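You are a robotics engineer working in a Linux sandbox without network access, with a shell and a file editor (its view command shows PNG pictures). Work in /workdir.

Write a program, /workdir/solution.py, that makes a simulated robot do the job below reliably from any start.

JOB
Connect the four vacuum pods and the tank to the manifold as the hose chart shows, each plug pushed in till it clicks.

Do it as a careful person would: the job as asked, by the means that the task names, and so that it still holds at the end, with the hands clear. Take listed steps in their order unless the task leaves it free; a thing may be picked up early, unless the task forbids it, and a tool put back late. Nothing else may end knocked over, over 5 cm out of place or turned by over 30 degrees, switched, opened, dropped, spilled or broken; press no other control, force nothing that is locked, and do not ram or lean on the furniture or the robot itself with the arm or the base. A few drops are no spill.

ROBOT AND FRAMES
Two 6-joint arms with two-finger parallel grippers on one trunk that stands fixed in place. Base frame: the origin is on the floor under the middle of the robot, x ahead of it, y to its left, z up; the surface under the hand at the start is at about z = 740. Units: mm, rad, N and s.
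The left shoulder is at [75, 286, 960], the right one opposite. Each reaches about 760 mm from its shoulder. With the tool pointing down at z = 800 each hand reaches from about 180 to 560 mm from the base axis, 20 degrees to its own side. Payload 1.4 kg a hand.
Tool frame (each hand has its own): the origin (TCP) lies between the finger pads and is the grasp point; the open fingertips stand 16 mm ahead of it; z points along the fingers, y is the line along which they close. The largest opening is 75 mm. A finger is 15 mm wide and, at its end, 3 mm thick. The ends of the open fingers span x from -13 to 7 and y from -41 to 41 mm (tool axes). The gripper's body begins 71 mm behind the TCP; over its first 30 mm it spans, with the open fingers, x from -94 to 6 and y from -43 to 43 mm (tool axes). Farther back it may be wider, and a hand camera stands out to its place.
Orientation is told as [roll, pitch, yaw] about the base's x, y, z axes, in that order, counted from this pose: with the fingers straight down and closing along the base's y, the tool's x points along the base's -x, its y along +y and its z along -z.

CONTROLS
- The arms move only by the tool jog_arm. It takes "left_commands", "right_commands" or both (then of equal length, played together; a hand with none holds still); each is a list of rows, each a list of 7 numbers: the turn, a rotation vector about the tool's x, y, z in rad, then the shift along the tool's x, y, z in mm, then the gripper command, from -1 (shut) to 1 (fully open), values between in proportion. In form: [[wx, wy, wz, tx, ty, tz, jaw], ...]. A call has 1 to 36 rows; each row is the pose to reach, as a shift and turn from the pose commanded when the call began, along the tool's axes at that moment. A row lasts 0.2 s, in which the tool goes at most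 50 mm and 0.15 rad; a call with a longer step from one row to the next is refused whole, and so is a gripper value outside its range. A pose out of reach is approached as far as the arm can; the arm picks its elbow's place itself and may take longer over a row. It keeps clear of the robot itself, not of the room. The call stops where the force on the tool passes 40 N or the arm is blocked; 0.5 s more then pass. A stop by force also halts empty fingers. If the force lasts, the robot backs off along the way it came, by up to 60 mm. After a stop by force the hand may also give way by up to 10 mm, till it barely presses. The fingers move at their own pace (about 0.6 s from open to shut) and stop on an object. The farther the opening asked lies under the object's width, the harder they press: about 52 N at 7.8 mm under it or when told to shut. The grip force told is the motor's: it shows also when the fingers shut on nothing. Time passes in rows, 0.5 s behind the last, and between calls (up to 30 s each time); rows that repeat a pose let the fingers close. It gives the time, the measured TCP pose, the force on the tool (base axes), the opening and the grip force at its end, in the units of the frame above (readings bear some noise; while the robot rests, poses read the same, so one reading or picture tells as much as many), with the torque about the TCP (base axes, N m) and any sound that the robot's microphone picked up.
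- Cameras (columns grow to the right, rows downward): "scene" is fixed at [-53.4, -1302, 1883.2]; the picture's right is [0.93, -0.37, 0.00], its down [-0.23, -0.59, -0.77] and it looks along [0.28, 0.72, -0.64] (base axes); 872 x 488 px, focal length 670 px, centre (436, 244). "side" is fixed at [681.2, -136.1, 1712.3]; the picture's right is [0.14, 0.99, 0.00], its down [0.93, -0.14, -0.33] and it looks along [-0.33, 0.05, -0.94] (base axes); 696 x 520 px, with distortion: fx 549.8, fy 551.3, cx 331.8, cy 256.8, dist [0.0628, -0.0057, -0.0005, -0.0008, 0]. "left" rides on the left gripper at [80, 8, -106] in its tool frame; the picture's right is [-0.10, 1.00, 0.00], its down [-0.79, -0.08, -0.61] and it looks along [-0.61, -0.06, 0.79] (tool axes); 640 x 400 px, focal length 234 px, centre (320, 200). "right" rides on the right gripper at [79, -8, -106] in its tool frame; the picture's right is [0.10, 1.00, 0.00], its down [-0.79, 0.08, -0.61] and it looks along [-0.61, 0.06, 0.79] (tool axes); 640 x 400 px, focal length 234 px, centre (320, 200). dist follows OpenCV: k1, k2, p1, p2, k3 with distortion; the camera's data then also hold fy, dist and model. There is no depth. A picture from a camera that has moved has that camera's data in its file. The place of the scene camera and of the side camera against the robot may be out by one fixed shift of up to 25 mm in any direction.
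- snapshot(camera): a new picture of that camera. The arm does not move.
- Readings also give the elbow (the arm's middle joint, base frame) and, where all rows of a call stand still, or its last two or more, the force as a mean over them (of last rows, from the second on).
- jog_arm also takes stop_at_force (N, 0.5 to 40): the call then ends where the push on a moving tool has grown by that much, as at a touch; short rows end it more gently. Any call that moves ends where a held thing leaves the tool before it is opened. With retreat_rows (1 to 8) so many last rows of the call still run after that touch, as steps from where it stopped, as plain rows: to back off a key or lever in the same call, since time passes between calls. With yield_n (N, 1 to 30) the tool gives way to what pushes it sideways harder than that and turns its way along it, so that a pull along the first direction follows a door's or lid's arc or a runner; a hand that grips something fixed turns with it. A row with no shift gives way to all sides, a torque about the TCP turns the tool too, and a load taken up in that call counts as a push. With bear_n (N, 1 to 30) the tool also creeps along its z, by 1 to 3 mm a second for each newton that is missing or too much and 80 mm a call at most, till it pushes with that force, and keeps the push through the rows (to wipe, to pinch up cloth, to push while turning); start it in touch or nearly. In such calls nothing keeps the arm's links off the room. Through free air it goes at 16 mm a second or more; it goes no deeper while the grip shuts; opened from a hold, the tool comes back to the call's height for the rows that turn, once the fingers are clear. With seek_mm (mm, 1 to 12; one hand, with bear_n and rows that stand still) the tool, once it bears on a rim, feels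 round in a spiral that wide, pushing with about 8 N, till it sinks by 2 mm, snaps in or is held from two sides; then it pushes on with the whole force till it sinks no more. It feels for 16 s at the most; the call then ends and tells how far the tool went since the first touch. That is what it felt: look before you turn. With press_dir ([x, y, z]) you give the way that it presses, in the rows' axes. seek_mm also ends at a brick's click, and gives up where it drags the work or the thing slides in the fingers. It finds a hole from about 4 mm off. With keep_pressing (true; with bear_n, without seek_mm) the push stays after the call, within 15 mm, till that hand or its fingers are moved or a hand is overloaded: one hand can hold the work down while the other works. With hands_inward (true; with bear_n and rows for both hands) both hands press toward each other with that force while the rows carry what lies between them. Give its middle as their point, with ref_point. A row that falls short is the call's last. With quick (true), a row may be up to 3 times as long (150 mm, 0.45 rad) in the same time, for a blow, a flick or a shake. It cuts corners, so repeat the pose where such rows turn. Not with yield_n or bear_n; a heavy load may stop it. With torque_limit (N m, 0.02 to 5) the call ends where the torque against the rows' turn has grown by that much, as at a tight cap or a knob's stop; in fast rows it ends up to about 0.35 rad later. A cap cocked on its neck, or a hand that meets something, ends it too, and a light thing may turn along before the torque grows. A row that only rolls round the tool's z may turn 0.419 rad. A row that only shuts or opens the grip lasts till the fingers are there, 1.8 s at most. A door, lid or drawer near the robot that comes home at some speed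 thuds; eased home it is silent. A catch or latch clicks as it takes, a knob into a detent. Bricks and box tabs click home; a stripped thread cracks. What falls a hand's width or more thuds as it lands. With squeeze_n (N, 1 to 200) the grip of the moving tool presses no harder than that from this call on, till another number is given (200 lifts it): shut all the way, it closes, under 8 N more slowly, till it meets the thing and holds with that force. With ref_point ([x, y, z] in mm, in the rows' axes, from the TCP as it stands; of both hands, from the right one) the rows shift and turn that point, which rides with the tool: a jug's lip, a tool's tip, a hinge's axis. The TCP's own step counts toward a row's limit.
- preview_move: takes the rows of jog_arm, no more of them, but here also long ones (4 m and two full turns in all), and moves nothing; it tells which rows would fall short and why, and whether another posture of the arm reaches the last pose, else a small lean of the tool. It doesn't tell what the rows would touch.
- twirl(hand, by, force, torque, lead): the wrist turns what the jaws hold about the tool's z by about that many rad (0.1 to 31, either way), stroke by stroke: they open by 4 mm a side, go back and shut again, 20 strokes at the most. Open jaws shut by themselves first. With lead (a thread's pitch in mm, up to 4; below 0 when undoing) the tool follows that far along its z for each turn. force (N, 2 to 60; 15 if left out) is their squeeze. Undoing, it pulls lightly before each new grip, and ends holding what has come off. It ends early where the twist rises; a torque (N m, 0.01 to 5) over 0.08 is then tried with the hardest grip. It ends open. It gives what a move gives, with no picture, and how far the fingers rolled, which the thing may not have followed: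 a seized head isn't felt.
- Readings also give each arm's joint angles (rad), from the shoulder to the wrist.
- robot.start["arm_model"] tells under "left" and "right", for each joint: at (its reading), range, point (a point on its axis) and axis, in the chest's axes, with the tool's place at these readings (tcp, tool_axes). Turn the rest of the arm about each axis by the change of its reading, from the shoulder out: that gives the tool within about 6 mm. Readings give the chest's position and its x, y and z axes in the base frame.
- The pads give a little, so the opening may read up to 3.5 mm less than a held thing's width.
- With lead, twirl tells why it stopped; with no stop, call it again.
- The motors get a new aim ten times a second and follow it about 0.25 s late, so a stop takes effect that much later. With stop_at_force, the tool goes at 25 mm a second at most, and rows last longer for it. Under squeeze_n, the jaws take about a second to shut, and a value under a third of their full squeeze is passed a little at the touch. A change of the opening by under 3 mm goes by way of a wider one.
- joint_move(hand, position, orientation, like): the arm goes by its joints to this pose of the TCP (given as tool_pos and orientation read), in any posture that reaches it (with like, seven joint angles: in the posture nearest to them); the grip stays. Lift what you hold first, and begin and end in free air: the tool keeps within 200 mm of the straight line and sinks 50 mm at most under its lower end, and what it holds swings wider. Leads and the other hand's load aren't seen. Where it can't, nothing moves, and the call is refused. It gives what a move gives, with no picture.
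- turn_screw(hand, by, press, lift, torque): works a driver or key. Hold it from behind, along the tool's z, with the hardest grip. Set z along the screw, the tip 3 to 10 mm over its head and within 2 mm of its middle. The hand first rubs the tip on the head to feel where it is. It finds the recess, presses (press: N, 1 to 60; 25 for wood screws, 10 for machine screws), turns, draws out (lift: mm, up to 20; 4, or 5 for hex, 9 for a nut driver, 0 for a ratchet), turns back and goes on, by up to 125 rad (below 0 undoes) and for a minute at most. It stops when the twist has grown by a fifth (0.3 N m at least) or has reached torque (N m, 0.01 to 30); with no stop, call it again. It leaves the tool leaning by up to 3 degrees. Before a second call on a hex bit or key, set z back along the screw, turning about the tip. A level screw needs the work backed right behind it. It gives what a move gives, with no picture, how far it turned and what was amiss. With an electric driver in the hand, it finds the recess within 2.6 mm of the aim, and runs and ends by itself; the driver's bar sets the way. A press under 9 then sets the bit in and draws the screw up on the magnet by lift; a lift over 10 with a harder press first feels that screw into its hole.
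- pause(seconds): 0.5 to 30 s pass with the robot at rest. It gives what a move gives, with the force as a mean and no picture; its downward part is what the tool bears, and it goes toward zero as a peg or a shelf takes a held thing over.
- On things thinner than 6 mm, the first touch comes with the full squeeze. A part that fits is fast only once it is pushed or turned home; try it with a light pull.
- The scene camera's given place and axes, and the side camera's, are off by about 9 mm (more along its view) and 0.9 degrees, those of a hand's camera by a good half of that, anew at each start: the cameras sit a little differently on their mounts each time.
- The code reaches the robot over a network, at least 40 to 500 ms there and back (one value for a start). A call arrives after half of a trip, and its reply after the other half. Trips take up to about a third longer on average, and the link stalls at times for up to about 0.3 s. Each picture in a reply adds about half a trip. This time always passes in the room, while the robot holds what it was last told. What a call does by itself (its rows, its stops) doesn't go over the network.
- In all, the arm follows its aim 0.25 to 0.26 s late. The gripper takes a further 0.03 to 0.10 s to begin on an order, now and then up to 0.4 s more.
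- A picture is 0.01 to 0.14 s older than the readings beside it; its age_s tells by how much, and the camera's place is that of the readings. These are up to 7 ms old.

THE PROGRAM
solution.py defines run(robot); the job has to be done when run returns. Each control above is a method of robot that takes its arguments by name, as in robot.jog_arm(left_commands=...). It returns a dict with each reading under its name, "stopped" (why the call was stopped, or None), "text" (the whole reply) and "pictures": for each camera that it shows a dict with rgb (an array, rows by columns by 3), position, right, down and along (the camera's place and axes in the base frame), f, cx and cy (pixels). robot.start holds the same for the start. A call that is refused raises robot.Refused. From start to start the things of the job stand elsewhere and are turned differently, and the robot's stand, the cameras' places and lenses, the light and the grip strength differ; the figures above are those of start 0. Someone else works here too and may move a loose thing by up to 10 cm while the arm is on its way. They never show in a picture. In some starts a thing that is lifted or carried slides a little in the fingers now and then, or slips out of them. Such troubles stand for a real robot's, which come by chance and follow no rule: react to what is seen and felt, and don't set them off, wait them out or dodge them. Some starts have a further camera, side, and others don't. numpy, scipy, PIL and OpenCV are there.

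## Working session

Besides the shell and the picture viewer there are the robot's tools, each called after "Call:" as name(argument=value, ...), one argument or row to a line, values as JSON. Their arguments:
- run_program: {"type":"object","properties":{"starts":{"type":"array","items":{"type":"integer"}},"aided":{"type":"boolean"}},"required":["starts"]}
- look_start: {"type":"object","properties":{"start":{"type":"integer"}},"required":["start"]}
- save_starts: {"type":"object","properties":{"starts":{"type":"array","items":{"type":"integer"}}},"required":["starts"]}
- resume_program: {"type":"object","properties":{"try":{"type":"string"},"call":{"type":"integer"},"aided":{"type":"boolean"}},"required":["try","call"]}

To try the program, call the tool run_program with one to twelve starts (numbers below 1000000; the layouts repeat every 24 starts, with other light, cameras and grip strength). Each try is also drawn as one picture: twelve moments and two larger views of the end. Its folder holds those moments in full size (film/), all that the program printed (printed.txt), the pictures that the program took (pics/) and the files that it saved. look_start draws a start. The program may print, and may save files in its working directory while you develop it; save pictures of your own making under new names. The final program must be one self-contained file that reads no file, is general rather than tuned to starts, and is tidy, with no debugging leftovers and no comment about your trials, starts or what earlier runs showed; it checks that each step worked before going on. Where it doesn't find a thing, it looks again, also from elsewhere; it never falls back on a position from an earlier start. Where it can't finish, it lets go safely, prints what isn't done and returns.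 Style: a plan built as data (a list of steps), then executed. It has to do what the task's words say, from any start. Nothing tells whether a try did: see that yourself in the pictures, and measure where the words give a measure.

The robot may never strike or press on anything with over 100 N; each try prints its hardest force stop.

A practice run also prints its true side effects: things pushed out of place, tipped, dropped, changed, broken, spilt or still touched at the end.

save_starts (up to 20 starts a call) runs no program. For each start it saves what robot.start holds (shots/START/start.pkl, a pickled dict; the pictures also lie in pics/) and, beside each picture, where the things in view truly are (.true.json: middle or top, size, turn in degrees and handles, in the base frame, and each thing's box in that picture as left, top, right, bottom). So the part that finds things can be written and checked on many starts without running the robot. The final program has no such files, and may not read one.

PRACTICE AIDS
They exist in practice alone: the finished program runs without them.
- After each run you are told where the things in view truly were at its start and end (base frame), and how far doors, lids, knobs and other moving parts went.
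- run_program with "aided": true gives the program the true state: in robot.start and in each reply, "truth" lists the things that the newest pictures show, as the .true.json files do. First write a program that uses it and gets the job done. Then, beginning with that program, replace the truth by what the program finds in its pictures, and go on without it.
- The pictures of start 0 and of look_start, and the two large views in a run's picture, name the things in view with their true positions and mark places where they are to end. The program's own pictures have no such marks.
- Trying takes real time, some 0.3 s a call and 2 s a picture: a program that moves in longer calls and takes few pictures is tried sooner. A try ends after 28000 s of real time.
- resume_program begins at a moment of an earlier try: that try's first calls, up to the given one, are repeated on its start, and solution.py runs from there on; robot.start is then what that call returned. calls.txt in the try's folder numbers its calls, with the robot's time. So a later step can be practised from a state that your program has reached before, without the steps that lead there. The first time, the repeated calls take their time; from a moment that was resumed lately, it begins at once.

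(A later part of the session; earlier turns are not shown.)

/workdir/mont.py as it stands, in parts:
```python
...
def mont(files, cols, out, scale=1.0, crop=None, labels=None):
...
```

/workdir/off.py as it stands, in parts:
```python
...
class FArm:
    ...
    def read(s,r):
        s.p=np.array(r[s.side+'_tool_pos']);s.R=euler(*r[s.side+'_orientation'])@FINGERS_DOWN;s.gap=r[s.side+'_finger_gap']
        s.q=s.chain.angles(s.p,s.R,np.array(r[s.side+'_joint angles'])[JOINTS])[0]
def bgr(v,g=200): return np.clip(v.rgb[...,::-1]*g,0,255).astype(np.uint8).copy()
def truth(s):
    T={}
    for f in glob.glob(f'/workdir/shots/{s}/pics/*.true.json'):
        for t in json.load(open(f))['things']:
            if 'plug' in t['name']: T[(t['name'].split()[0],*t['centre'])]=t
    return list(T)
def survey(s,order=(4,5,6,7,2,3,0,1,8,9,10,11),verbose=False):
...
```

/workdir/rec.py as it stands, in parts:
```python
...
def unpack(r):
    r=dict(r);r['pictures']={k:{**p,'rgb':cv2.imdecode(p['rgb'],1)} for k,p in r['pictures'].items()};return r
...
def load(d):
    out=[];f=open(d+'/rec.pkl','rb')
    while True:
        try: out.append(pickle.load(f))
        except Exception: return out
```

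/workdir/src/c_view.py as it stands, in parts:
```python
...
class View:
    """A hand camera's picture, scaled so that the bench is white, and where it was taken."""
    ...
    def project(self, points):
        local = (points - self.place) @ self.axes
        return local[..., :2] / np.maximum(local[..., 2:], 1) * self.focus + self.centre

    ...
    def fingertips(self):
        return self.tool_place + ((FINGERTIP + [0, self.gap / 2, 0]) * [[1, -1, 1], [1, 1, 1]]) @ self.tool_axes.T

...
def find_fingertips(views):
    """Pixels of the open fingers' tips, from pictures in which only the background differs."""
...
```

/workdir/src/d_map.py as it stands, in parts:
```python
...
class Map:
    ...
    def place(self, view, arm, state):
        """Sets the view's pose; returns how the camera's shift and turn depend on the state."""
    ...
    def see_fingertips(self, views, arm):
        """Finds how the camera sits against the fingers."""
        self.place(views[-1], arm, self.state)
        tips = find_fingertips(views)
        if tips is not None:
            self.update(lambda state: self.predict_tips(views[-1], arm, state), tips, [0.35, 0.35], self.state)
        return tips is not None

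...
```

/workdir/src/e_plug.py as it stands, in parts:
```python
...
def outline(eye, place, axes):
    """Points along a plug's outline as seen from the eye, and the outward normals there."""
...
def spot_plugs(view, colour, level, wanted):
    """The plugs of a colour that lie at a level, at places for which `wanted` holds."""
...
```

```bash
cd /workdir; cat src/d_map.py src/e_plug.py
```

```text
# ---------------------------------------------------------------- the fixtures and the arms' errors

# The ports from the robot's left to its right, as they stand and as the chart draws them,
# with their places along the row.
PORTS = {"POD 1": 320, "POD 2": 215, "A": 90, "B": 45, "C": 0, "D": -45, "IN": -90,
         "POD 3": -195, "POD 4": -295, "TANK": -395}
MANIFOLD = ("A", "B", "C", "D", "IN")
PORT_HEIGHT = TABLE + 31


class Map:
    """Kalman filter over each arm's errors and the place of the row of ports.

    An arm has 18 states: fixed joint offsets, joint offsets that wander with the posture,
    and the shift and turn of the camera on its mount. The row has three: x, y and yaw.
    """

    BASE = {"right": 0, "left": 18}
    WANDER = 0.004

    def __init__(self):
        arm = [0.03] * 6 + [self.WANDER] * 6 + [5] * 3 + [0.01] * 3
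        self.state = np.r_[np.zeros(36), 500, 0, 0]
        self.cov = np.diag(np.square(arm + arm + [80, 200, 0.05]))
        self.last_posture = {}
        self.row_found = False

    @property
    def inward(self):
        return heading(self.state[38])

    def port(self, name):
        return self.ports([name])[0]

    def ports(self, names, state=None):
        x, y, yaw = (self.state if state is None else state)[36:]
        return [x, y, PORT_HEIGHT] + np.outer([PORTS[name] for name in names], heading(yaw + np.pi / 2))

    def offsets(self, side):
        base = self.BASE[side]
        return self.state[base:base + 6] + self.state[base + 6:base + 12]

    def moved(self, arm):
        """Lets the wandering offsets fade by how far the arm went since its last picture."""
        way = np.linalg.norm(arm.q - self.last_posture.get(arm.side, arm.q))
        self.last_posture[arm.side] = arm.q
        keep, part = 0.93 * np.exp(-way / 1.5), np.arange(6) + self.BASE[arm.side] + 6
        self.state[part] *= keep
        self.cov[part] *= keep
        self.cov[:, part] *= keep
        self.cov[part, part] += (1 - keep ** 2) * self.WANDER ** 2

    def place(self, view, arm, state):
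        """Sets the view's pose; returns how the camera's shift and turn depend on the state."""
        base = self.BASE[arm.side]
        errors = state[base:base + 18]
        view.tool_place, view.tool_axes, jacobian = arm.chain.solve(arm.q + errors[:6] + errors[6:12])
        lever = view.tool_axes @ (arm.camera_place + errors[12:15])
        view.place, view.axes = view.tool_place + lever, view.tool_axes @ turn(errors[15:]) @ arm.camera_axes
        jacobian[:3] += np.cross(jacobian[3:].T, lever).T
        slope = np.zeros((6, len(state)))
        slope[:, base:base + 12] = np.hstack([jacobian, jacobian])
        slope[:3, base + 12:base + 15] = slope[3:, base + 15:base + 18] = view.tool_axes
        return slope

    @staticmethod
    def pixel_slopes(view, camera_slope, points):
        """How the points' pixels depend on the state through the camera, and on the points."""
        local = (points - view.place) @ view.axes
        by_point = np.array([view.focus / max(z, 1) * np.array([[1, 0, -x / z], [0, 1, -y / z]]) @ view.axes.T
                             for x, y, z in local])
        by_state = [a @ (np.cross(p - view.place, camera_slope[3:].T).T - camera_slope[:3]) for a, p in zip(by_point, points)]
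        return np.array(by_state), by_point

    def predict_ports(self, view, arm, state, names):
        camera_slope = self.place(view, arm, state)
        points = self.ports(names, state)
        slopes, by_point = self.pixel_slopes(view, camera_slope, points)
        slopes[:, :, 36:38] = by_point[:, :, :2]
        slopes[:, :, 38] = np.einsum("kij,kj->ki", by_point, np.cross(UP, points - [*state[36:38], 0]))
        return view.project(points), slopes

    def predict_tips(self, view, arm, state):
        camera_slope = self.place(view, arm, state)
        base = self.BASE[arm.side]
        camera_slope[:, base:base + 12] = 0
        return view.project(view.fingertips()), self.pixel_slopes(view, camera_slope, view.fingertips())[0]

    def update(self, predict, pixels, noise, state):
        """Takes in measured pixels, iterating from a first guess of the state."""
        for _ in range(5):
            expected, slopes = predict(state)
            slopes = slopes.reshape(-1, len(state))
            spread = slopes @ self.cov @ slopes.T + np.diag(np.repeat(noise, 2) ** 2)
            gain = np.linalg.solve(spread, slopes @ self.cov).T
            state = self.state + gain @ ((pixels - expected).ravel() + slopes @ (state - self.state))
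        cov = self.cov - gain @ spread @ gain.T
        self.state, self.cov = state, (cov + cov.T) / 2

    def see_fingertips(self, views, arm):
        """Finds how the camera sits against the fingers."""
        self.place(views[-1], arm, self.state)
        tips = find_fingertips(views)
        if tips is not None:
            self.update(lambda state: self.predict_tips(views[-1], arm, state), tips, [0.35, 0.35], self.state)
        return tips is not None

    def match(self, view, arm, state, names, holes, first):
        """Grows one pairing of a port and a hole into the likeliest set of pairings."""
        expected, slopes = self.predict_ports(view, arm, state, names)
        expected = expected + slopes @ (self.state - state)
        slopes = slopes.reshape(-1, len(state))
        cov = slopes @ self.cov @ slopes.T + np.eye(len(slopes)) * (0.8 if self.row_found else 2.0) ** 2
        pairs, total, count = [], 0.0, len(names)
        while True:
            blocks = cov.reshape(count, 2, count, 2)[range(count), :, range(count)] + 1e-6 * np.eye(2)
            miss = holes - expected[:, None]
            misfit = np.einsum("khi,kij,khj->kh", miss, np.linalg.inv(blocks), miss)
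            gain = 8 - 0.5 * np.log(np.abs(np.linalg.det(blocks)))[:, None] - 0.5 * misfit
            gain[misfit > 16] = -np.inf
            for port, hole in pairs:
                gain[port], gain[:, hole] = -np.inf, -np.inf
            port, hole = np.unravel_index(gain.argmax(), gain.shape) if pairs else first
            if gain[port, hole] == -np.inf:
                return total, pairs
            pairs.append((port, hole))
            total += gain[port, hole]
            link = cov[:, 2 * port:2 * port + 2] @ np.linalg.inv(blocks[port])
            expected = expected + (link @ miss[port, hole]).reshape(-1, 2)
            cov = cov - link @ cov[2 * port:2 * port + 2]

    def see_ports(self, view, arm, names):
        """Corrects the map by those of the named open ports that show; returns their names."""
        face, inward = self.port("C"), self.inward
        holes = find_holes(view, face, inward, (1.0,) if self.row_found else (0.8, 1.0, 1.25))
        if not len(holes) or not names:
            return []
        points = view.on_plane(holes, face, UP)
        expected = view.project(self.ports(names))
        guesses = []
        for port, hole in np.ndindex(len(names), len(holes)):
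            state = self.state.copy()
            if self.row_found and np.linalg.norm(expected[port] - holes[hole]) > 70:
                continue
            if not self.row_found:
                if not 300 < points[hole, 0] < 750:
                    continue
                state[36:38] += (points[hole] - self.port(names[port]))[:2]
            guesses.append((*self.match(view, arm, state, names, holes, (port, hole)), state))
        guesses.sort(key=lambda guess: -guess[0])
        if not guesses or len(guesses[0][1]) < (1 if self.row_found else 6):
            return []
        score, pairs, state = guesses[0]
        rivals = [other for other, other_pairs, _ in guesses if other_pairs and not set(other_pairs) & set(pairs)]
        if score < max(rivals, default=-1.0) + 3:
            return []
        seen = [names[port] for port, _ in pairs]
        ranges = np.linalg.norm(self.ports(seen, state) - view.place, axis=1)
        self.update(lambda guess: self.predict_ports(view, arm, guess, seen), holes[[hole for _, hole in pairs]],
                    0.25 + 0.3 * view.focus / ranges, state)
        self.row_found = True
        return seen


# ---------------------------------------------------------------- plugs

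PLUG = np.array([14.0, 7.5, 7.5])  # half sizes of a plug's body; its x points along the pin
PIN_TIP = 24.0
ROUNDING = 2.0
LYING = TABLE + PLUG[2]
CORNERS = np.array([(x, y, z) for x in (-1, 1) for y in (-1, 1) for z in (-1, 1)]) * (PLUG - ROUNDING)


class Plug(namedtuple("Plug", "colour place axes fit")):
    """A plug's pose, and the part of its outline that the pictures bear out."""

    @property
    def yaw(self):
        return np.arctan2(self.axes[1, 0], self.axes[0, 0])


def outline(eye, place, axes):
    """Points along a plug's outline as seen from the eye, and the outward normals there."""
    corners, sight = place + CORNERS @ axes.T, unit(place - eye)
    across = unit(np.cross(sight, [0.3, 0.5, 0.8]))
    local = (corners - eye) @ np.array([across, np.cross(sight, across), sight]).T
    hull = corners[cv2.convexHull((1000 * local[:, :2] / local[:, 2:]).astype(np.float32), returnPoints=False).ravel()]
    points, normals = [], []
    for a, b in zip(hull, np.roll(hull, -1, axis=0)):
        normal = np.cross(unit(a - eye), b - a)
        count = int(np.linalg.norm(normal) / 1.2) + 1
        normal = unit(normal + 1e-9) * np.sign(normal @ (a - place))
        points.append(a + np.outer((np.arange(count) + 0.5) / count, b - a) + ROUNDING * normal)
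        normals.append(np.tile(normal, (count, 1)))
    return np.vstack(points), np.vstack(normals)


def edge_offsets(view, colour, points, normals, span):
    """How far outward the colour's edge lies from each outline point, and whether it shows."""
    steps = np.linspace(-span, span, 25)
    share = view.at(view.share(colour), points[:, None] + normals[:, None] * steps[:, None])
    crossing = (share[:, :-1] >= 0.5) & (share[:, 1:] < 0.5)
    rows = np.arange(len(points))
    nearest = np.argmin(np.where(crossing, np.abs(steps[:-1] + steps[1:]), np.inf), axis=1)
    found = crossing[rows, nearest]
    inner, outer = share[rows, nearest], share[rows, nearest + 1]
    offsets = steps[nearest] + (steps[1] - steps[0]) * (inner - 0.5) / np.where(found, inner - outer, 1)
    return np.where(found, offsets, 0), found, np.isfinite(share[:, 12])


def fit_plug(views, guess, spread, spans=(7, 6, 4, 3, 2.5, 2, 2, 2)):
    """Fits a plug's outline to the views, as placed for the last of them.

    `spread` tells how far the guess may be out: shift and turn in the guess's own axes.
    Further unknowns are the blur's widening of the outline and a shift of each earlier view.
    """
    weights = np.r_[spread, 0.3, [1.0] * 3 * (len(views) - 1)] ** -2.0
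    unknown = np.zeros(len(weights))
    for span in spans:
        place, axes = guess.place + guess.axes @ unknown[:3], guess.axes @ turn(unknown[3:6])
        normal, gradient, agreed, shown = np.diag(weights), -weights * unknown, 0, 0
        for k, view in enumerate(reversed(views)):
            shift = slice(4 + 3 * k, 7 + 3 * k)
            centre = place + (unknown[shift] if k else 0)
            pixel = np.linalg.norm(centre - view.place) / view.focus
            points, normals = outline(view.place, centre, axes)
            offsets, found, visible = edge_offsets(view, guess.colour, points + normals * pixel * unknown[6], normals, span)
            slopes = np.zeros((len(points), len(unknown)))
            slopes[:, :3], slopes[:, 3:6] = normals @ guess.axes, np.cross(points - centre, normals) @ guess.axes
            slopes[:, 6] = pixel
            if k:
                slopes[:, shift] = normals
            trust = found / (1 + (offsets / (span / 5)) ** 2) / (span / 3 * max(pixel, 0.7)) ** 2
            normal += slopes.T @ (slopes * trust[:, None])
            gradient += slopes.T @ (trust * offsets)
            agreed += np.sum(found & (np.abs(offsets) < max(0.8, 0.8 * pixel)))
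            shown += max(visible.sum(), 20)
        unknown += np.linalg.solve(normal, gradient)
    return Plug(guess.colour, guess.place + guess.axes @ unknown[:3], guess.axes @ turn(unknown[3:6]), agreed / shown)


def follow_hose(view, colour, start, yaw, length, step=8.0):
    """The likeliest course of a hose from a point on, and how much of it shows."""
    bends = np.array([-0.22, -0.08, 0, 0.08, 0.22])
    paths, yaws, scores = start[None, None], np.array([yaw]), np.zeros(1)
    for _ in range(int(length / step)):
        yaws, scores = (yaws[:, None] + bends).ravel(), (scores[:, None] - 3 * bends ** 2).ravel()
        paths = np.repeat(paths, len(bends), axis=0)
        ends = paths[:, -1] + step * np.c_[np.cos(yaws), np.sin(yaws), 0 * yaws]
        sides = np.c_[-np.sin(yaws), np.cos(yaws), 0 * yaws][:, None] * np.array([-2.0, 0, 2.0])[:, None]
        scores = scores + np.nan_to_num(view.at(view.share(colour), ends[:, None] + sides), nan=0.3).mean(1)
        best = np.argsort(-scores)[:60]
        paths, yaws, scores = np.concatenate([paths, ends[:, None]], axis=1)[best], yaws[best], scores[best]
    return paths[0], scores[0] / (paths.shape[1] - 1)


def hose_behind(view, plug, length):
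    start = plug.place - (PLUG[0] + 7) * plug.axes[:, 0] - 2 * UP
    return follow_hose(view, plug.colour, start, plug.yaw + np.pi, length)


def spot_plugs(view, colour, level, wanted):
    """The plugs of a colour that lie at a level, at places for which `wanted` holds."""
    share = view.share(colour)
    depth = cv2.distanceTransform(((share > 0.5) & (view.blind == 0)).astype(np.uint8), cv2.DIST_L2, 5)
    rows, columns = np.nonzero((depth == cv2.dilate(depth, np.ones((7, 7)))) & (depth > 2.4))
    places = view.on_plane(np.c_[columns, rows].astype(float), level * UP, UP)
    radii = depth[rows, columns] * ((places - view.place) @ view.axes[:, 2]) / view.focus
    tried, plugs = [], []
    for k in np.argsort(-depth[rows, columns]):
        place = places[k]
        if not 5.3 < radii[k] < 17 or np.linalg.norm(place - view.place) > 520 or not wanted(place):
            continue
        if any(np.linalg.norm(place - other) < 16 for other in tried):
            continue
        tried.append(place)

        def contrast(axes):
            points, normals = outline(view.place, place, axes)
            return np.mean(np.nan_to_num(view.at(share, points - 2 * normals) - view.at(share, points + 2 * normals)))

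        axes = max((euler(0, 0, yaw) for yaw in np.arange(12) * np.pi / 12), key=contrast)
        plug = fit_plug([view], Plug(colour, place, axes, 0), [30, 30, 2, 0.25, 0.1, 1])
        ends = [plug, plug._replace(axes=plug.axes @ euler(0, 0, np.pi))]
        hoses = [hose_behind(view, end, 40)[1] for end in ends]
        if plug.fit > 0.55 and max(hoses) > 0.35 and abs(hoses[0] - hoses[1]) > 0.15:
            plugs.append(ends[np.argmax(hoses)])
    return plugs
```

```bash
cd /workdir; cat solution.py; echo ------; cat off.py; echo ------; cat rec.py; echo -----; cat t2.py; echo ----; cat mont.py; echo ----; cat arm1.py
```

```text
import sys; sys.path.insert(0,'/workdir')
exec(open('/workdir/src/a_head.py').read()+open('/workdir/src/b_arm.py').read())
from rec import Rec
def run(robot):
    robot=Rec(robot);r=robot.start
    cur={s:np.r_[r[s+'_tool_pos'],tool_angles(euler(*r[s+'_orientation'])@FINGERS_DOWN)] for s in SIDES}
    for x,y,z,yaw,tilt,jaw in[(300,200,980,0,0,1),(400,190,1020,0,57,-1),(320,170,900,0,35,-1),(320,380,900,0,35,-1),(310,380,920,0,0,1),(310,170,920,0,0,1)]:
        T={s:np.array([x,y*g,z,np.radians(yaw)*g,np.radians(tilt),0]) for s,g in SIDES.items()}
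        n=int(max(max(np.linalg.norm((T[s]-cur[s])[:3])/45,np.linalg.norm((T[s]-cur[s])[3:])/.14) for s in SIDES))+1;kw={}
        for s in SIDES:
            R0=tool_axes(*cur[s][3:]);rows=[]
            for k in list(range(1,n+1))+[n]:
                v=cur[s]+(T[s]-cur[s])*k/n;rows.append([float(a) for a in(*turn_of(R0.T@tool_axes(*v[3:])),*(R0.T@(v[:3]-cur[s][:3])),jaw)])
            kw[s+'_commands']=rows
        r=robot.jog_arm(**kw);cur=T;print(r['stopped'],r['left_tool_pos'],r['right_tool_pos'],r['t'])
        for s in SIDES: robot.snapshot(camera=s)
------
"""offline helpers"""
import glob,sys,time,json
from rec import load,unpack
from mont import mont
exec(''.join(open(f).read() for f in sorted(glob.glob('/workdir/src/*.py'))))
np.set_printoptions(suppress=True,linewidth=200,precision=2)
class FArm:
    def __init__(s,start,side):
        s.side=side;s.chain=Chain(start,side);s.read(start);p=start['pictures'][side]
        s.camera_place=s.R.T@(np.array(p['position'])-s.p);s.camera_axes=s.R.T@Rotation.from_matrix(np.array([p['right'],p['down'],p['along']]).T).as_matrix();s.white=bench_white(p['rgb'])
    def read(s,r):
        s.p=np.array(r[s.side+'_tool_pos']);s.R=euler(*r[s.side+'_orientation'])@FINGERS_DOWN;s.gap=r[s.side+'_finger_gap']
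        s.q=s.chain.angles(s.p,s.R,np.array(r[s.side+'_joint angles'])[JOINTS])[0]
def bgr(v,g=200): return np.clip(v.rgb[...,::-1]*g,0,255).astype(np.uint8).copy()
def truth(s):
    T={}
    for f in glob.glob(f'/workdir/shots/{s}/pics/*.true.json'):
        for t in json.load(open(f))['things']:
            if 'plug' in t['name']: T[(t['name'].split()[0],*t['centre'])]=t
    return list(T)
def survey(s,order=(4,5,6,7,2,3,0,1,8,9,10,11),verbose=False):
    L=load(f'/workdir/runs/014_start{s}');st=unpack(L[0][2]);A={k:FArm(st,k) for k in SIDES};M=Map();V={}
    S=[];last=st
    for n,k,r in L:
        if n=='snapshot': S.append((k['camera'],{**last,**unpack(r)}))
        else: last=r
    for sd,a in A.items():
        vs=[View(r['pictures'][sd],a.white,r[sd+'_finger_gap']) for d,r in [(sd,st)]+S if d==sd and r[sd+'_finger_gap']>70];a.ok=M.see_fingertips(vs,a);a.tips=find_fingertips(vs)
    for i in order:
        sd,r=S[i];a=A[sd];a.read(r);dr=r['pictures'][sd]['position']-a.p-a.R@a.camera_place;a.q=a.chain.angles(a.p+dr,a.R,a.q)[0];v=View(r['pictures'][sd],a.white,a.gap);M.moved(a);M.place(v,a,M.state);v.tips=None
        M.place(v,a,M.state);v.mask_gripper();t=time.time();v.seen=M.see_ports(v,a,list(PORTS));M.place(v,a,M.state);V[i]=v;v.dr=dr;v.side=sd
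        if verbose: print(i,sd,dr,None if v.tips is None else v.tips,len(v.seen),M.state[36:],'%.2f'%(time.time()-t))
    return M,V,A
------
"""dev only: records every call with its reply"""
import pickle,sys,time,cv2,numpy as np
def pack(r):
    r=dict(r);r.pop('text',None)
    r['pictures']={k:{**p,'rgb':cv2.imencode('.webp',p['rgb'],[cv2.IMWRITE_WEBP_QUALITY,101])[1]} for k,p in r.get('pictures',{}).items() if k in('left','right')}
    return r
def unpack(r):
    r=dict(r);r['pictures']={k:{**p,'rgb':cv2.imdecode(p['rgb'],1)} for k,p in r['pictures'].items()};return r
class Rec:
    def __init__(s,robot):
        s.r=robot;s.start=robot.start;s.Refused=robot.Refused;s.f=open('rec.pkl','wb');s.n=0;s.last=robot.start
        pickle.dump(('start',{},pack(robot.start)),s.f);sys.stdout=open('log.txt','w',1)
    def __getattr__(s,name):
        def f(**kw):
            r=getattr(s.r,name)(**kw);s.n+=1;s.last=r;pickle.dump((name,kw,pack(r)),s.f);s.f.flush();return r
        return f
def load(d):
    out=[];f=open(d+'/rec.pkl','rb')
    while True:
        try: out.append(pickle.load(f))
        except Exception: return out
-----
from off import *
for s in range(12):
    t=time.time();M,V,A=survey(s);T=truth(s);t1=time.time();E={};fp=[]
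    for i in(0,1,8,9,10,11):
        v=V[i]
        for c in COLOURS:
            for p in spot_plugs(v,c,LYING,lambda P:140<P[0]<M.state[36]+5):
                d=[(np.linalg.norm(p.place-t[1:]),t) for t in T if t[0]==c];d,t_=min(d)
                if d<25:
                    o=[t for t in T if t[0]==c and t!=t_];ok=not o or np.sign(p.axes[1,0])==np.sign(t_[2]-o[0][2])
                    E.setdefault(t_,[]).append(np.r_[p.place-t_[1:],p.fit,ok])
                else: fp.append((i,c,p.place.round(),round(p.fit,2)))
    e=np.vstack(list(E.values()))
    print(s,'row',M.state[36:38].round(),np.degrees(M.state[38]).round(1),'mount',M.state[12:15].round(1),M.state[30:33].round(1),'seen',[len(V[i].seen) for i in V],'n',len(e),'err',e[:,:3].mean(0).round(1),e[:,:3].std(0).round(1),'fit %.2f'%e[:,3].min(),'dir',int((e[:,4]==0).sum()),'miss',[t for t in T if t not in E],fp,'%.1f %.1f'%(t1-t,time.time()-t1))
----
import cv2, numpy as np, sys
def mont(files, cols, out, scale=1.0, crop=None, labels=None):
    ims=[]
    for i,f in enumerate(files):
        im=cv2.imread(f) if isinstance(f,str) else f
        if im is None: im=np.zeros((100,100,3),np.uint8)
        if crop: im=im[crop[1]:crop[3],crop[0]:crop[2]]
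        if scale!=1: im=cv2.resize(im,None,fx=scale,fy=scale,interpolation=cv2.INTER_AREA if scale<1 else cv2.INTER_CUBIC)
        im=im.copy()
        if labels: cv2.putText(im,str(labels[i]),(4,16),0,0.5,(255,0,255),2)
        ims.append(im)
    h=max(i.shape[0] for i in ims); w=max(i.shape[1] for i in ims)
    rows=(len(ims)+cols-1)//cols
    M=np.zeros((rows*h,cols*w,3),np.uint8)
    for i,im in enumerate(ims):
        r,c=divmod(i,cols); M[r*h:r*h+im.shape[0],c*w:c*w+im.shape[1]]=im
    cv2.imwrite(out,M)
----
from devlib import *
D=np.array([.8,4,2,10,8,8])*1e-3; KP=np.array([80,80,80,10,10,10.])
class A:
    def __init__(s,robot,side,K,cmd=None):
        s.r=robot;s.side=side;s.K=K;s.jaw=-1;s.log=[];s.read(robot.start)
        s.aim=s.q.copy() if cmd is None else K.ik(*cmd,s.q)[0];s.slack=np.zeros(6)
    def read(s,r):
        s.last=r;s.p=np.array(r[s.side+'_tool_pos']);s.R=rpy2R(r[s.side+'_orientation'])
        s.q=s.K.ik(s.p,s.R,np.array(r[s.side+'_joint angles'])[IDX])[0]
    def play(s,qs,**kw):
        p0,R0=s.K.fk(s.aim);rows=[];q0=s.q;a0=s.aim
        for q in qs:
            p,R=s.K.fk(q);rows.append([float(x) for x in(*Rot.from_matrix(R0.T@R).as_rotvec(),*(R0.T@(p-p0)),s.jaw)])
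            s.slack=np.clip(s.slack+q-s.aim,-D,D);s.aim=q
        s.read(s.r.jog_arm(**{s.side+'_commands':rows},**kw))
        if s.last['stopped']: s.aim=s.q.copy();s.slack*=0;print('STOP',s.last['stopped'])
        s.log.append((a0,q0,np.array(qs),s.q,s.last['t']))
    def ramp(s,q,hold=0,step=20,rstep=.06):
        p,R=s.K.fk(q);p0,R0=s.K.fk(s.aim);n=int(max(np.linalg.norm(p-p0)/step,Rot.from_matrix(R0.T@R).magnitude()/rstep))+1
        s.play([s.aim+(q-s.aim)*k/n for k in range(1,n+1)]+[q]*hold)
    def step(s,qt,hold=0,g=1.):
        e=qt-s.q;mv=np.abs(e)>np.array([.3,.4,.4,1,1,3])*1e-3
        s.ramp(s.aim+np.where(mv,e+g*(D*np.sign(e)-s.slack),0),hold)
    def dith(s,qt,n=6):
        c=s.aim-s.slack+qt-s.q
        s.play([c+D*a*(-1)**k for k,a in enumerate(np.linspace(2,.6,n))]+[c]);s.slack*=0
    def plug(s):
        return [(t['centre'],t['tilt']) for t in s.last['truth'] if t['name']=='red hose plug' and t['centre'][0]>450]
```

View /workdir/start0/pics/000_side.png

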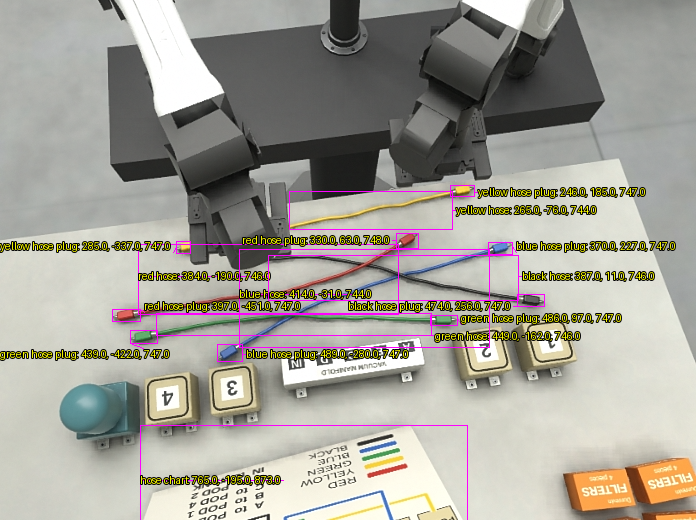

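```bash
cd /workdir; cat > /tmp/a.py <<'E'
import sys; sys.path.insert(0,'/workdir')
from off import *
M,V,A=survey(0)
mont([bgr(V[i]) for i in (0,1,2,3,4,5)],2,'v/a.png',1.0)
E
python /tmp/a.py; ls runs; ls shots/0 shots/0/pics; cat shots/0/pics/000_side.true.json | head -c 1500
```

```text
003_start0
004_start0
005_start0
005_start6
006_start0
007_start0
008_start0
009_start0
010_start0
011_start0
012_start0
013_start0
014_start0
014_start1
014_start10
014_start11
014_start2
014_start3
014_start4
014_start5
014_start6
014_start7
014_start8
014_start9
shots/0:
pics
start.pkl

shots/0/pics:
000_left.json
000_left.png
000_left.true.json
000_right.json
000_right.png
000_right.true.json
000_scene.json
000_scene.png
000_scene.true.json
000_side.json
000_side.png
000_side.true.json
{"time_s": 0.0, "things": [{"name": "red hose", "centre": [384.0, -190.0, 746.0], "corners": [[339.0, 44.0, 750.0], [396.0, -430.0, 747.0], [396.0, -430.0, 747.0], [339.0, 44.0, 750.0]], "top_z": 750.0, "box": [138, 244, 398, 314]}, {"name": "red hose plug", "centre": [330.0, 63.0, 748.0], "size": [15.0, 15.0, 46.0], "yaw": -66.0, "tilt": 86, "foot_top_z": [739.0, 757.0], "box": [396, 233, 418, 248]}, {"name": "red hose plug", "centre": [397.0, -451.0, 747.0], "size": [15.0, 15.0, 46.0], "yaw": 107.0, "tilt": 90, "foot_top_z": [740.0, 755.0], "box": [112, 309, 140, 321]}, {"name": "yellow hose", "centre": [265.0, -76.0, 744.0], "corners": [[247.0, 165.0, 747.0], [283.0, -316.0, 747.0], [283.0, -316.0, 747.0], [247.0, 165.0, 747.0]], "top_z": 747.0, "box": [289, 191, 452, 229]}, {"name": "yellow hose plug", "centre": [246.0, 185.0, 747.0], "size": [15.0, 15.0, 46.0], "yaw": 17.0, "tilt": 90, "foot_top_z": [740.0, 755.0], "box": [450, 185, 474, 196]}, {"name": "yellow hose plug", "centre": [285.0, -337.0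, 747.0], "size": [15.0, 15.0, 46.0], "yaw": 152.0, "tilt": 90, "foot_top_z": [740.0, 755.0], "box": [176, 241, 190, 253]}, {"name": "green hose", "centre": [449.0, -162.0, 746.0], "corners": [[438.0, -401.0, 747.0], [438.0, -401.0, 747.0], [483.0, 76.0, 747.0], [483.0, 76.0, 747.0]], "top_z": 749.0, "box": [156, 313, 431, 335]}, {"name": "green hose plug", "centre": [486.0, 97.0, 747.0], "size": [15.0, 15.0, 46.0], "yaw": 95.0, "tilt": 90, "foot_top_z": [740.0, 755.0], "box": [
```

View /workdir/v/a.png

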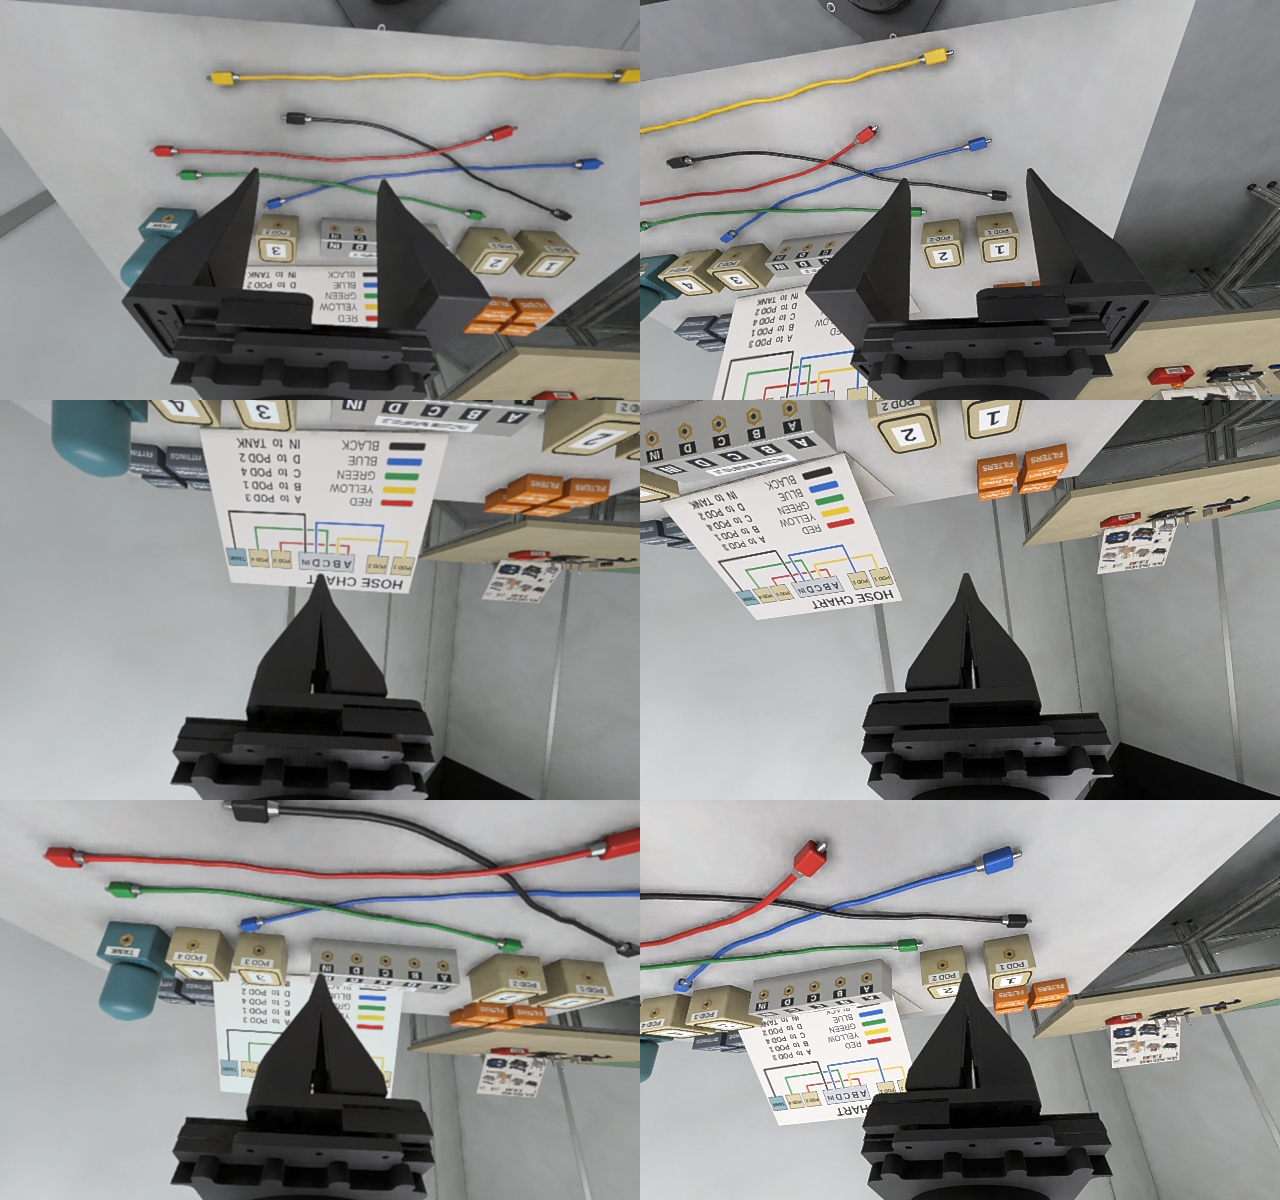

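```bash
cd /workdir; cat > /tmp/a.py <<'E'
import sys; sys.path.insert(0,'/workdir')
from off import *
ims=[];lab=[]
for s in range(12):
    L=load(f'/workdir/runs/014_start{s}');st=unpack(L[0][2]);A={k:FArm(st,k) for k in SIDES};M=Map();S=[];last=st
    for n,k,r in L:
        if n=='snapshot': S.append((k['camera'],{**last,**unpack(r)}))
        else: last=r
    for sd,a in A.items():
        vs=[View(r['pictures'][sd],a.white,r[sd+'_finger_gap']) for d,r in [(sd,st)]+S if d==sd and r[sd+'_finger_gap']>70]
        M.place(vs[-1],a,M.state);nom=vs[-1].project(vs[-1].fingertips());t=find_fingertips(vs);M.see_fingertips(vs,a)
        b=M.BASE[sd];print(s,sd,a.camera_place.round(1),round(vs[0].focus,1),[v.gap for v in vs],nom.ravel().round(1),None if t is None else (t-nom).ravel().round(1),M.state[b+12:b+15].round(1),np.degrees(M.state[b+15:b+18]).round(1))
        val=np.max([np.minimum(v.value,.9) for v in vs],0);im=cv2.cvtColor((val*255).astype(np.uint8),cv2.COLOR_GRAY2BGR)
        im=cv2.resize(im[150:200,230:410],None,fx=2.4,fy=2.4,interpolation=cv2.INTER_CUBIC)
        if t is not None:
            for p in t: cv2.circle(im,tuple(((p-[230,150]+.5)*2.4).round().astype(int)),1,(0,0,255),-1)
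        ims.append(im);lab.append(f'{s}{sd[0]}')
mont(ims,3,'v/a.png',1,labels=lab)
E
python /tmp/a.py
```

```text
0 right [  79.7   -6.9 -106.3] 234.3 [75.2, 75.2, 75.4, 75.4] [252.7 166.9 383.1 178. ] [2.4 0.6 0.3 1.6] [ 1.5 -0.9 -1.4] [ 0.3  0.  -0.4]
0 left [  79.8    7.8 -107.6] 234.3 [75.3, 75.3, 75.1, 75.1] [254.9 176.6 383.8 165.8] [9.  1.2 5.9 2. ] [ 3.1 -4.  -2.7] [ 0.2  0.  -0.1]
1 right [  78.4   -7.4 -106.2] 234.3 [75.0, 75.0, 75.0, 75.0] [253.7 164.9 384.2 175.9] [ 1.8  9.6 -4.3  9.2] [ 7.8 -0.  -2.6] [ 0.1  0.2 -0.2]
1 left [  79.4    7.7 -107.9] 234.3 [74.9, 74.9, 74.8, 74.8] [255.4 175.9 383.7 164.8] [-1.8 10.  13.8  9.9] [-3.5 -3.3 16.2] [ 0.2  0.2 -0.2]
2 right [  79.9   -7.3 -106.2] 234.3 [74.7, 74.7, 74.9, 74.9] [254.2 167.  383.7 178.1] [-7.6 -2.6 -3.9 -2.9] [-2.8  3.4  2.3] [-0.2 -0.   0.2]
2 left [  79.7    7.7 -107.2] 234.3 [75.2, 75.2, 74.9, 74.9] [255.2 176.7 384.1 165.9] [-0.5  5.4 -0.8  4.8] [2.3 0.6 1.6] [-0.2  0.1  0.3]
3 right [  80.5   -7.4 -106.2] 234.3 [74.9, 74.9, 75.1, 75.1] [254.  168.1 383.4 179.2] [ 3.1 -0.2  2.6 -0.8] [-0.1 -1.6 -0.6] [-0.1 -0.   0.2]
3 left [  79.7    7.8 -107.4] 234.3 [75.0, 75.0, 74.1, 74.1] [255.7 176.5 383.1 166.1] [ 3.9 -7.   1.4 -7.7] [-1.7 -1.6 -5.1] [-0.1 -0.1  0.3]
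4 right [  78.8   -8.3 -106.2] 234.3 [74.9, 74.9, 75.0, 75.0] [254.8 165.9 385.  176.5] [ 8.4 -4.7  6.8 -4.2] [-1.6 -4.1 -2.8] [ 0.2 -0.1 -0.1]
4 left [  79.5    7.7 -107.2] 234.3 [74.9, 74.9, 74.8, 74.8] [254.7 176.8 383.5 165.7] [ 7.4 -3.7  1.8 -2.4] [ 2.3 -2.5 -6.9] [ 0.3 -0.  -0.3]
5 right [  80.3   -8.1 -106.4] 234.3 [75.2, 75.2, 75.0, 75.0] [254.9 167.8 384.1 178.8] [11.6  8.2  3.7  5.8] [ 7.6 -5.3 -5.1] [-0.2  0.1  0.6]
5 left [  79.3    7.9 -107.5] 234.3 [75.2, 75.2, 74.7, 74.7] [254.7 176.3 383.2 165.6] [ 3.1 -2.2  3.5 -1.5] [-0.8 -1.9 -0.3] [ 0.2 -0.  -0.2]
6 right [  78.4   -8.  -103.5] 234.3 [74.9, 74.9, 75.2, 75.2] [253.2 167.3 386.1 178.2] [ 7.8  5.6 -6.2  3.4] [ 10.4  -1.5 -12. ] [-0.2  0.1  0.3]
6 left [  79.2    8.  -107.4] 234.3 [75.0, 75.0, 75.0, 75.0] [254.5 176.2 383.6 165.3] [ 3.5  2.7 -3.8  3.4] [ 5.7  0.7 -6.2] [ 0.   0.1 -0. ]
7 right [  79.5   -7.  -106.3] 234.3 [74.8, 74.8, 74.7, 74.7] [253.4 166.5 382.7 177.4] [ 8.3  2.6 12.8  3.1] [-2.  -5.5  5.3] [0.2 0.  0. ]
7 left [  79.3    7.9 -107.4] 234.3 [75.0, 75.0, 74.7, 74.7] [255.1 176.  383.7 165.4] [ -8.4   0.5 -13.1   1. ] [ 2.3  6.4 -4. ] [-0.1 -0.  -0.2]
8 right [  79.9   -8.6 -106.3] 234.3 [74.9, 74.9, 74.6, 74.6] [256.2 167.6 385.  178.3] [5.8 2.  2.2 0.8] [ 2.5 -2.5 -2.9] [-0.1  0.   0.3]
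8 left [  79.5    8.  -107.4] 234.3 [74.9, 74.9, 74.6, 74.6] [254.8 176.7 383.1 165.6] [ 4.1 -3.4  5.1 -2.4] [-1.4 -2.7 -0.2] [ 0.3 -0.  -0.4]
9 right [  79.7   -8.1 -106.4] 234.3 [74.8, 74.8, 75.3, 75.3] [255. 167. 385. 178.] [-0.8  0.6 -1.5  0.1] [ 0.7  0.6 -0.6] [-0.1  0.   0.1]
9 left [  79.2    7.6 -107.3] 234.3 [75.2, 75.2, 75.1, 75.1] [254.9 176.5 384.3 165.7] [ 2.8  6.1 -3.8  7.3] [ 7.   1.  -4.1] [ 0.1  0.1 -0.1]
10 right [  79.6   -7.2 -106.1] 234.3 [75.1, 75.1, 75.1, 75.1] [252.9 166.9 383.  177.8] [ 4.2 -4.1  3.  -4.9] [-1.5 -1.8 -2.6] [-0.1 -0.1  0.3]
10 left [  79.3    7.9 -107.4] 234.3 [75.1, 75.1, 75.1, 75.1] [254.5 176.5 383.7 165.7] [ 0.2  8.4 -6.2 10.3] [ 8.   2.5 -2.9] [ 0.2  0.2 -0.4]
11 right [  80.1   -7.8 -106.3] 234.3 [75.0, 75.0, 74.4, 74.4] [254.9 167.4 383.4 178.3] [ 3.5 -1.   2.  -1.2] [ 0.2 -1.6 -1.8] [ 0. -0.  0.]
11 left [  79.2    7.7 -107.1] 234.3 [75.2, 75.2, 75.3, 75.3] [254.8 176.6 384.6 165.6] [ 2.1  0.1 -4.2  0.3] [ 3.7  1.  -6.1] [-0.1  0.   0.1]
```

View /workdir/v/a.png

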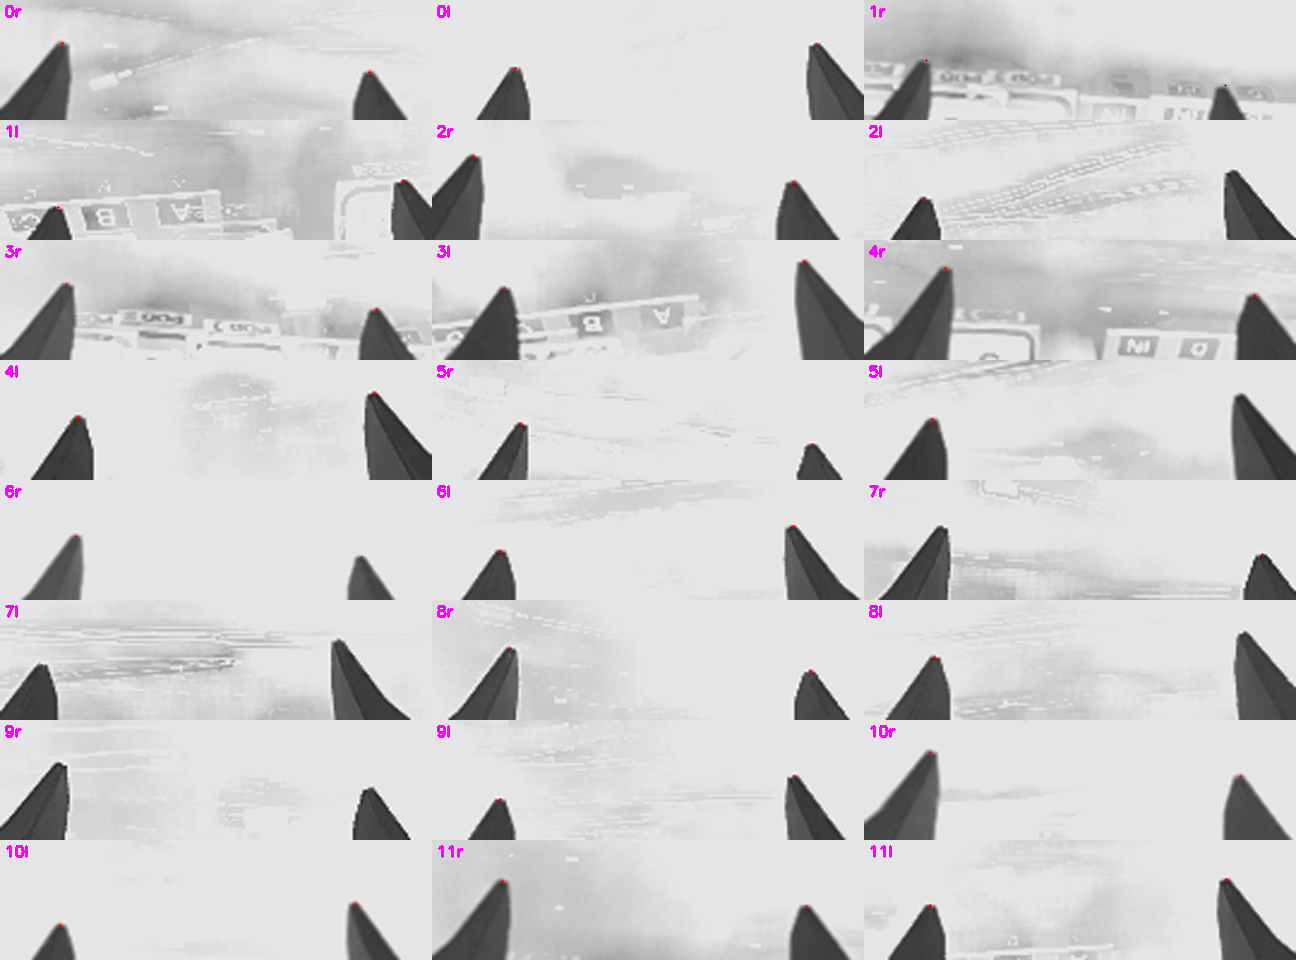

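```bash
cd /workdir; python - <<'E'
import re
s=open('src/d_map.py').read()
s=s.replace("""        arm = [0.03] * 6 + [self.WANDER] * 6 + [5] * 3 + [0.01] * 3
        self.state = np.r_[np.zeros(36), 500, 0, 0]
        self.cov = np.diag(np.square(arm + arm + [80, 200, 0.05]))""","""        arm = [0.03] * 6 + [self.WANDER] * 6 + [3.5, 3.5, 7] + [0.01] * 3
        self.state = np.r_[np.zeros(36), 500, 0, 0]
        self.cov = np.diag(np.square(arm + arm + [80, 200, 0.02]))""")
s=s.replace("lever = view.tool_axes @ (arm.camera_place + errors[12:15])","lever = view.tool_axes @ (arm.camera_place + arm.camera_axes @ errors[12:15])")
s=s.replace("slope[:3, base + 12:base + 15] = slope[3:, base + 15:base + 18] = view.tool_axes","slope[:3, base + 12:base + 15] = view.tool_axes @ arm.camera_axes\n        slope[3:, base + 15:base + 18] = view.tool_axes")
open('src/d_map.py','w').write(s)
E
cat > t2.py <<'E'
from off import *
ims=[];lab=[]
for s in range(12):
    t=time.time();M,V,A=survey(s,(4,5,6,7,0,1,8,9,10,11));T=truth(s);t1=time.time();E={};fp=[]
    for i in(0,1,4,5,6,7,8,9,10,11):
        v=V[i]
        for c in COLOURS:
            for p in spot_plugs(v,c,LYING,lambda P:140<P[0]<M.state[36]+5):
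                d=[(np.linalg.norm(p.place-t[1:]),t) for t in T if t[0]==c];d,t_=min(d)
                if d<30:
                    o=[t for t in T if t[0]==c and t!=t_];ok=not o or np.sign(p.axes[1,0])==np.sign(t_[2]-o[0][2])
                    E.setdefault(t_,[]).append(np.r_[p.place-t_[1:],p.fit,ok])
                if d>=30 or not ok:
                    fp.append((i,c));im=bgr(v)
                    for q in v.project(outline(v.place,p.place,p.axes)[0])[::3]: cv2.circle(im,tuple(q.round().astype(int)),0,(255,0,255))
                    ims.append(cv2.resize(cv2.getRectSubPix(im,(70,50),tuple(map(float,v.project(p.place)))),None,fx=2,fy=2));lab.append(f'{s}.{i}{c[:3]}{p.fit:.1f}'+'D'*int(d<30))
    e=np.vstack(list(E.values()))
    print(s,'row',M.state[36:38].round(),np.degrees(M.state[38]).round(1),'n',len(e),'err',e[:,:3].mean(0).round(1),e[:,:3].std(0).round(1),'fit',np.percentile(e[:,3],[0,10,50]),'dir',int((e[:,4]==0).sum()),'miss',[t for t in T if t not in E],len(fp),'%.1f %.1f'%(t1-t,time.time()-t1))
if ims: mont(ims[:72],9,'v/a.png',1,labels=lab)
E
python t2.py
```

```text
0 row [510. -70.] 0.7 n 38 err [-8.5  1.1 -0. ] [3.9 2.7 0.4] fit [0.57 0.66 0.82] dir 0 miss [] 8 1.4 3.2
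1 row [421. -23.] 0.5 n 37 err [ 1.1  1.3 -0.3] [2.1 3.4 1.2] fit [0.55 0.71 0.8 ] dir 0 miss [] 3 1.3 2.5
2 row [514.  97.] 2.9 n 42 err [-4.2  9.7  0. ] [13.   6.6  0.4] fit [0.64 0.72 0.86] dir 0 miss [] 11 1.0 3.1
3 row [422.  25.] -0.2 n 37 err [ 2.1  0.1 -0. ] [1.4 3.9 0.6] fit [0.56 0.64 0.84] dir 0 miss [] 1 1.1 2.4
4 row [473. -72.] 0.0 n 40 err [2.5 2.8 0.1] [1.2 2.9 0.3] fit [0.63 0.72 0.83] dir 0 miss [('yellow', 225.0, -484.0, 747.0)] 4 1.1 3.4
5 row [518.  17.] -1.3 n 45 err [-2.6 -3.  -0.4] [5.7 4.4 0.8] fit [0.67 0.74 0.85] dir 0 miss [] 3 1.0 2.7
6 row [518. -28.] -0.4 n 40 err [-2.3 -1.4  0.1] [2.2 2.4 0.3] fit [0.58 0.68 0.8 ] dir 0 miss [] 1 0.9 2.0
7 row [459.  27.] 0.2 n 48 err [-9.3  1.8  0.1] [2.6 3.5 0.4] fit [0.57 0.66 0.86] dir 0 miss [] 4 1.0 2.7
8 row [461.  77.] 0.3 n 43 err [-8.   1.2  0.1] [1.8 1.4 0.4] fit [0.63 0.72 0.88] dir 0 miss [] 1 0.9 1.7
9 row [510. -16.] 1.2 n 52 err [-8.8  3.3  0.1] [5.2 3.2 0.3] fit [0.6  0.69 0.83] dir 0 miss [] 2 1.0 2.5
10 row [517.  26.] 0.1 n 37 err [-2.5  0.3  0.1] [1.7 2.8 0.3] fit [0.58 0.67 0.85] dir 0 miss [] 2 0.8 2.7
11 row [471.  14.] -1.7 n 39 err [ 0.7 -4.7  0.1] [7.8 4.5 0.4] fit [0.59 0.69 0.82] dir 0 miss [] 2 1.3 2.3
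```

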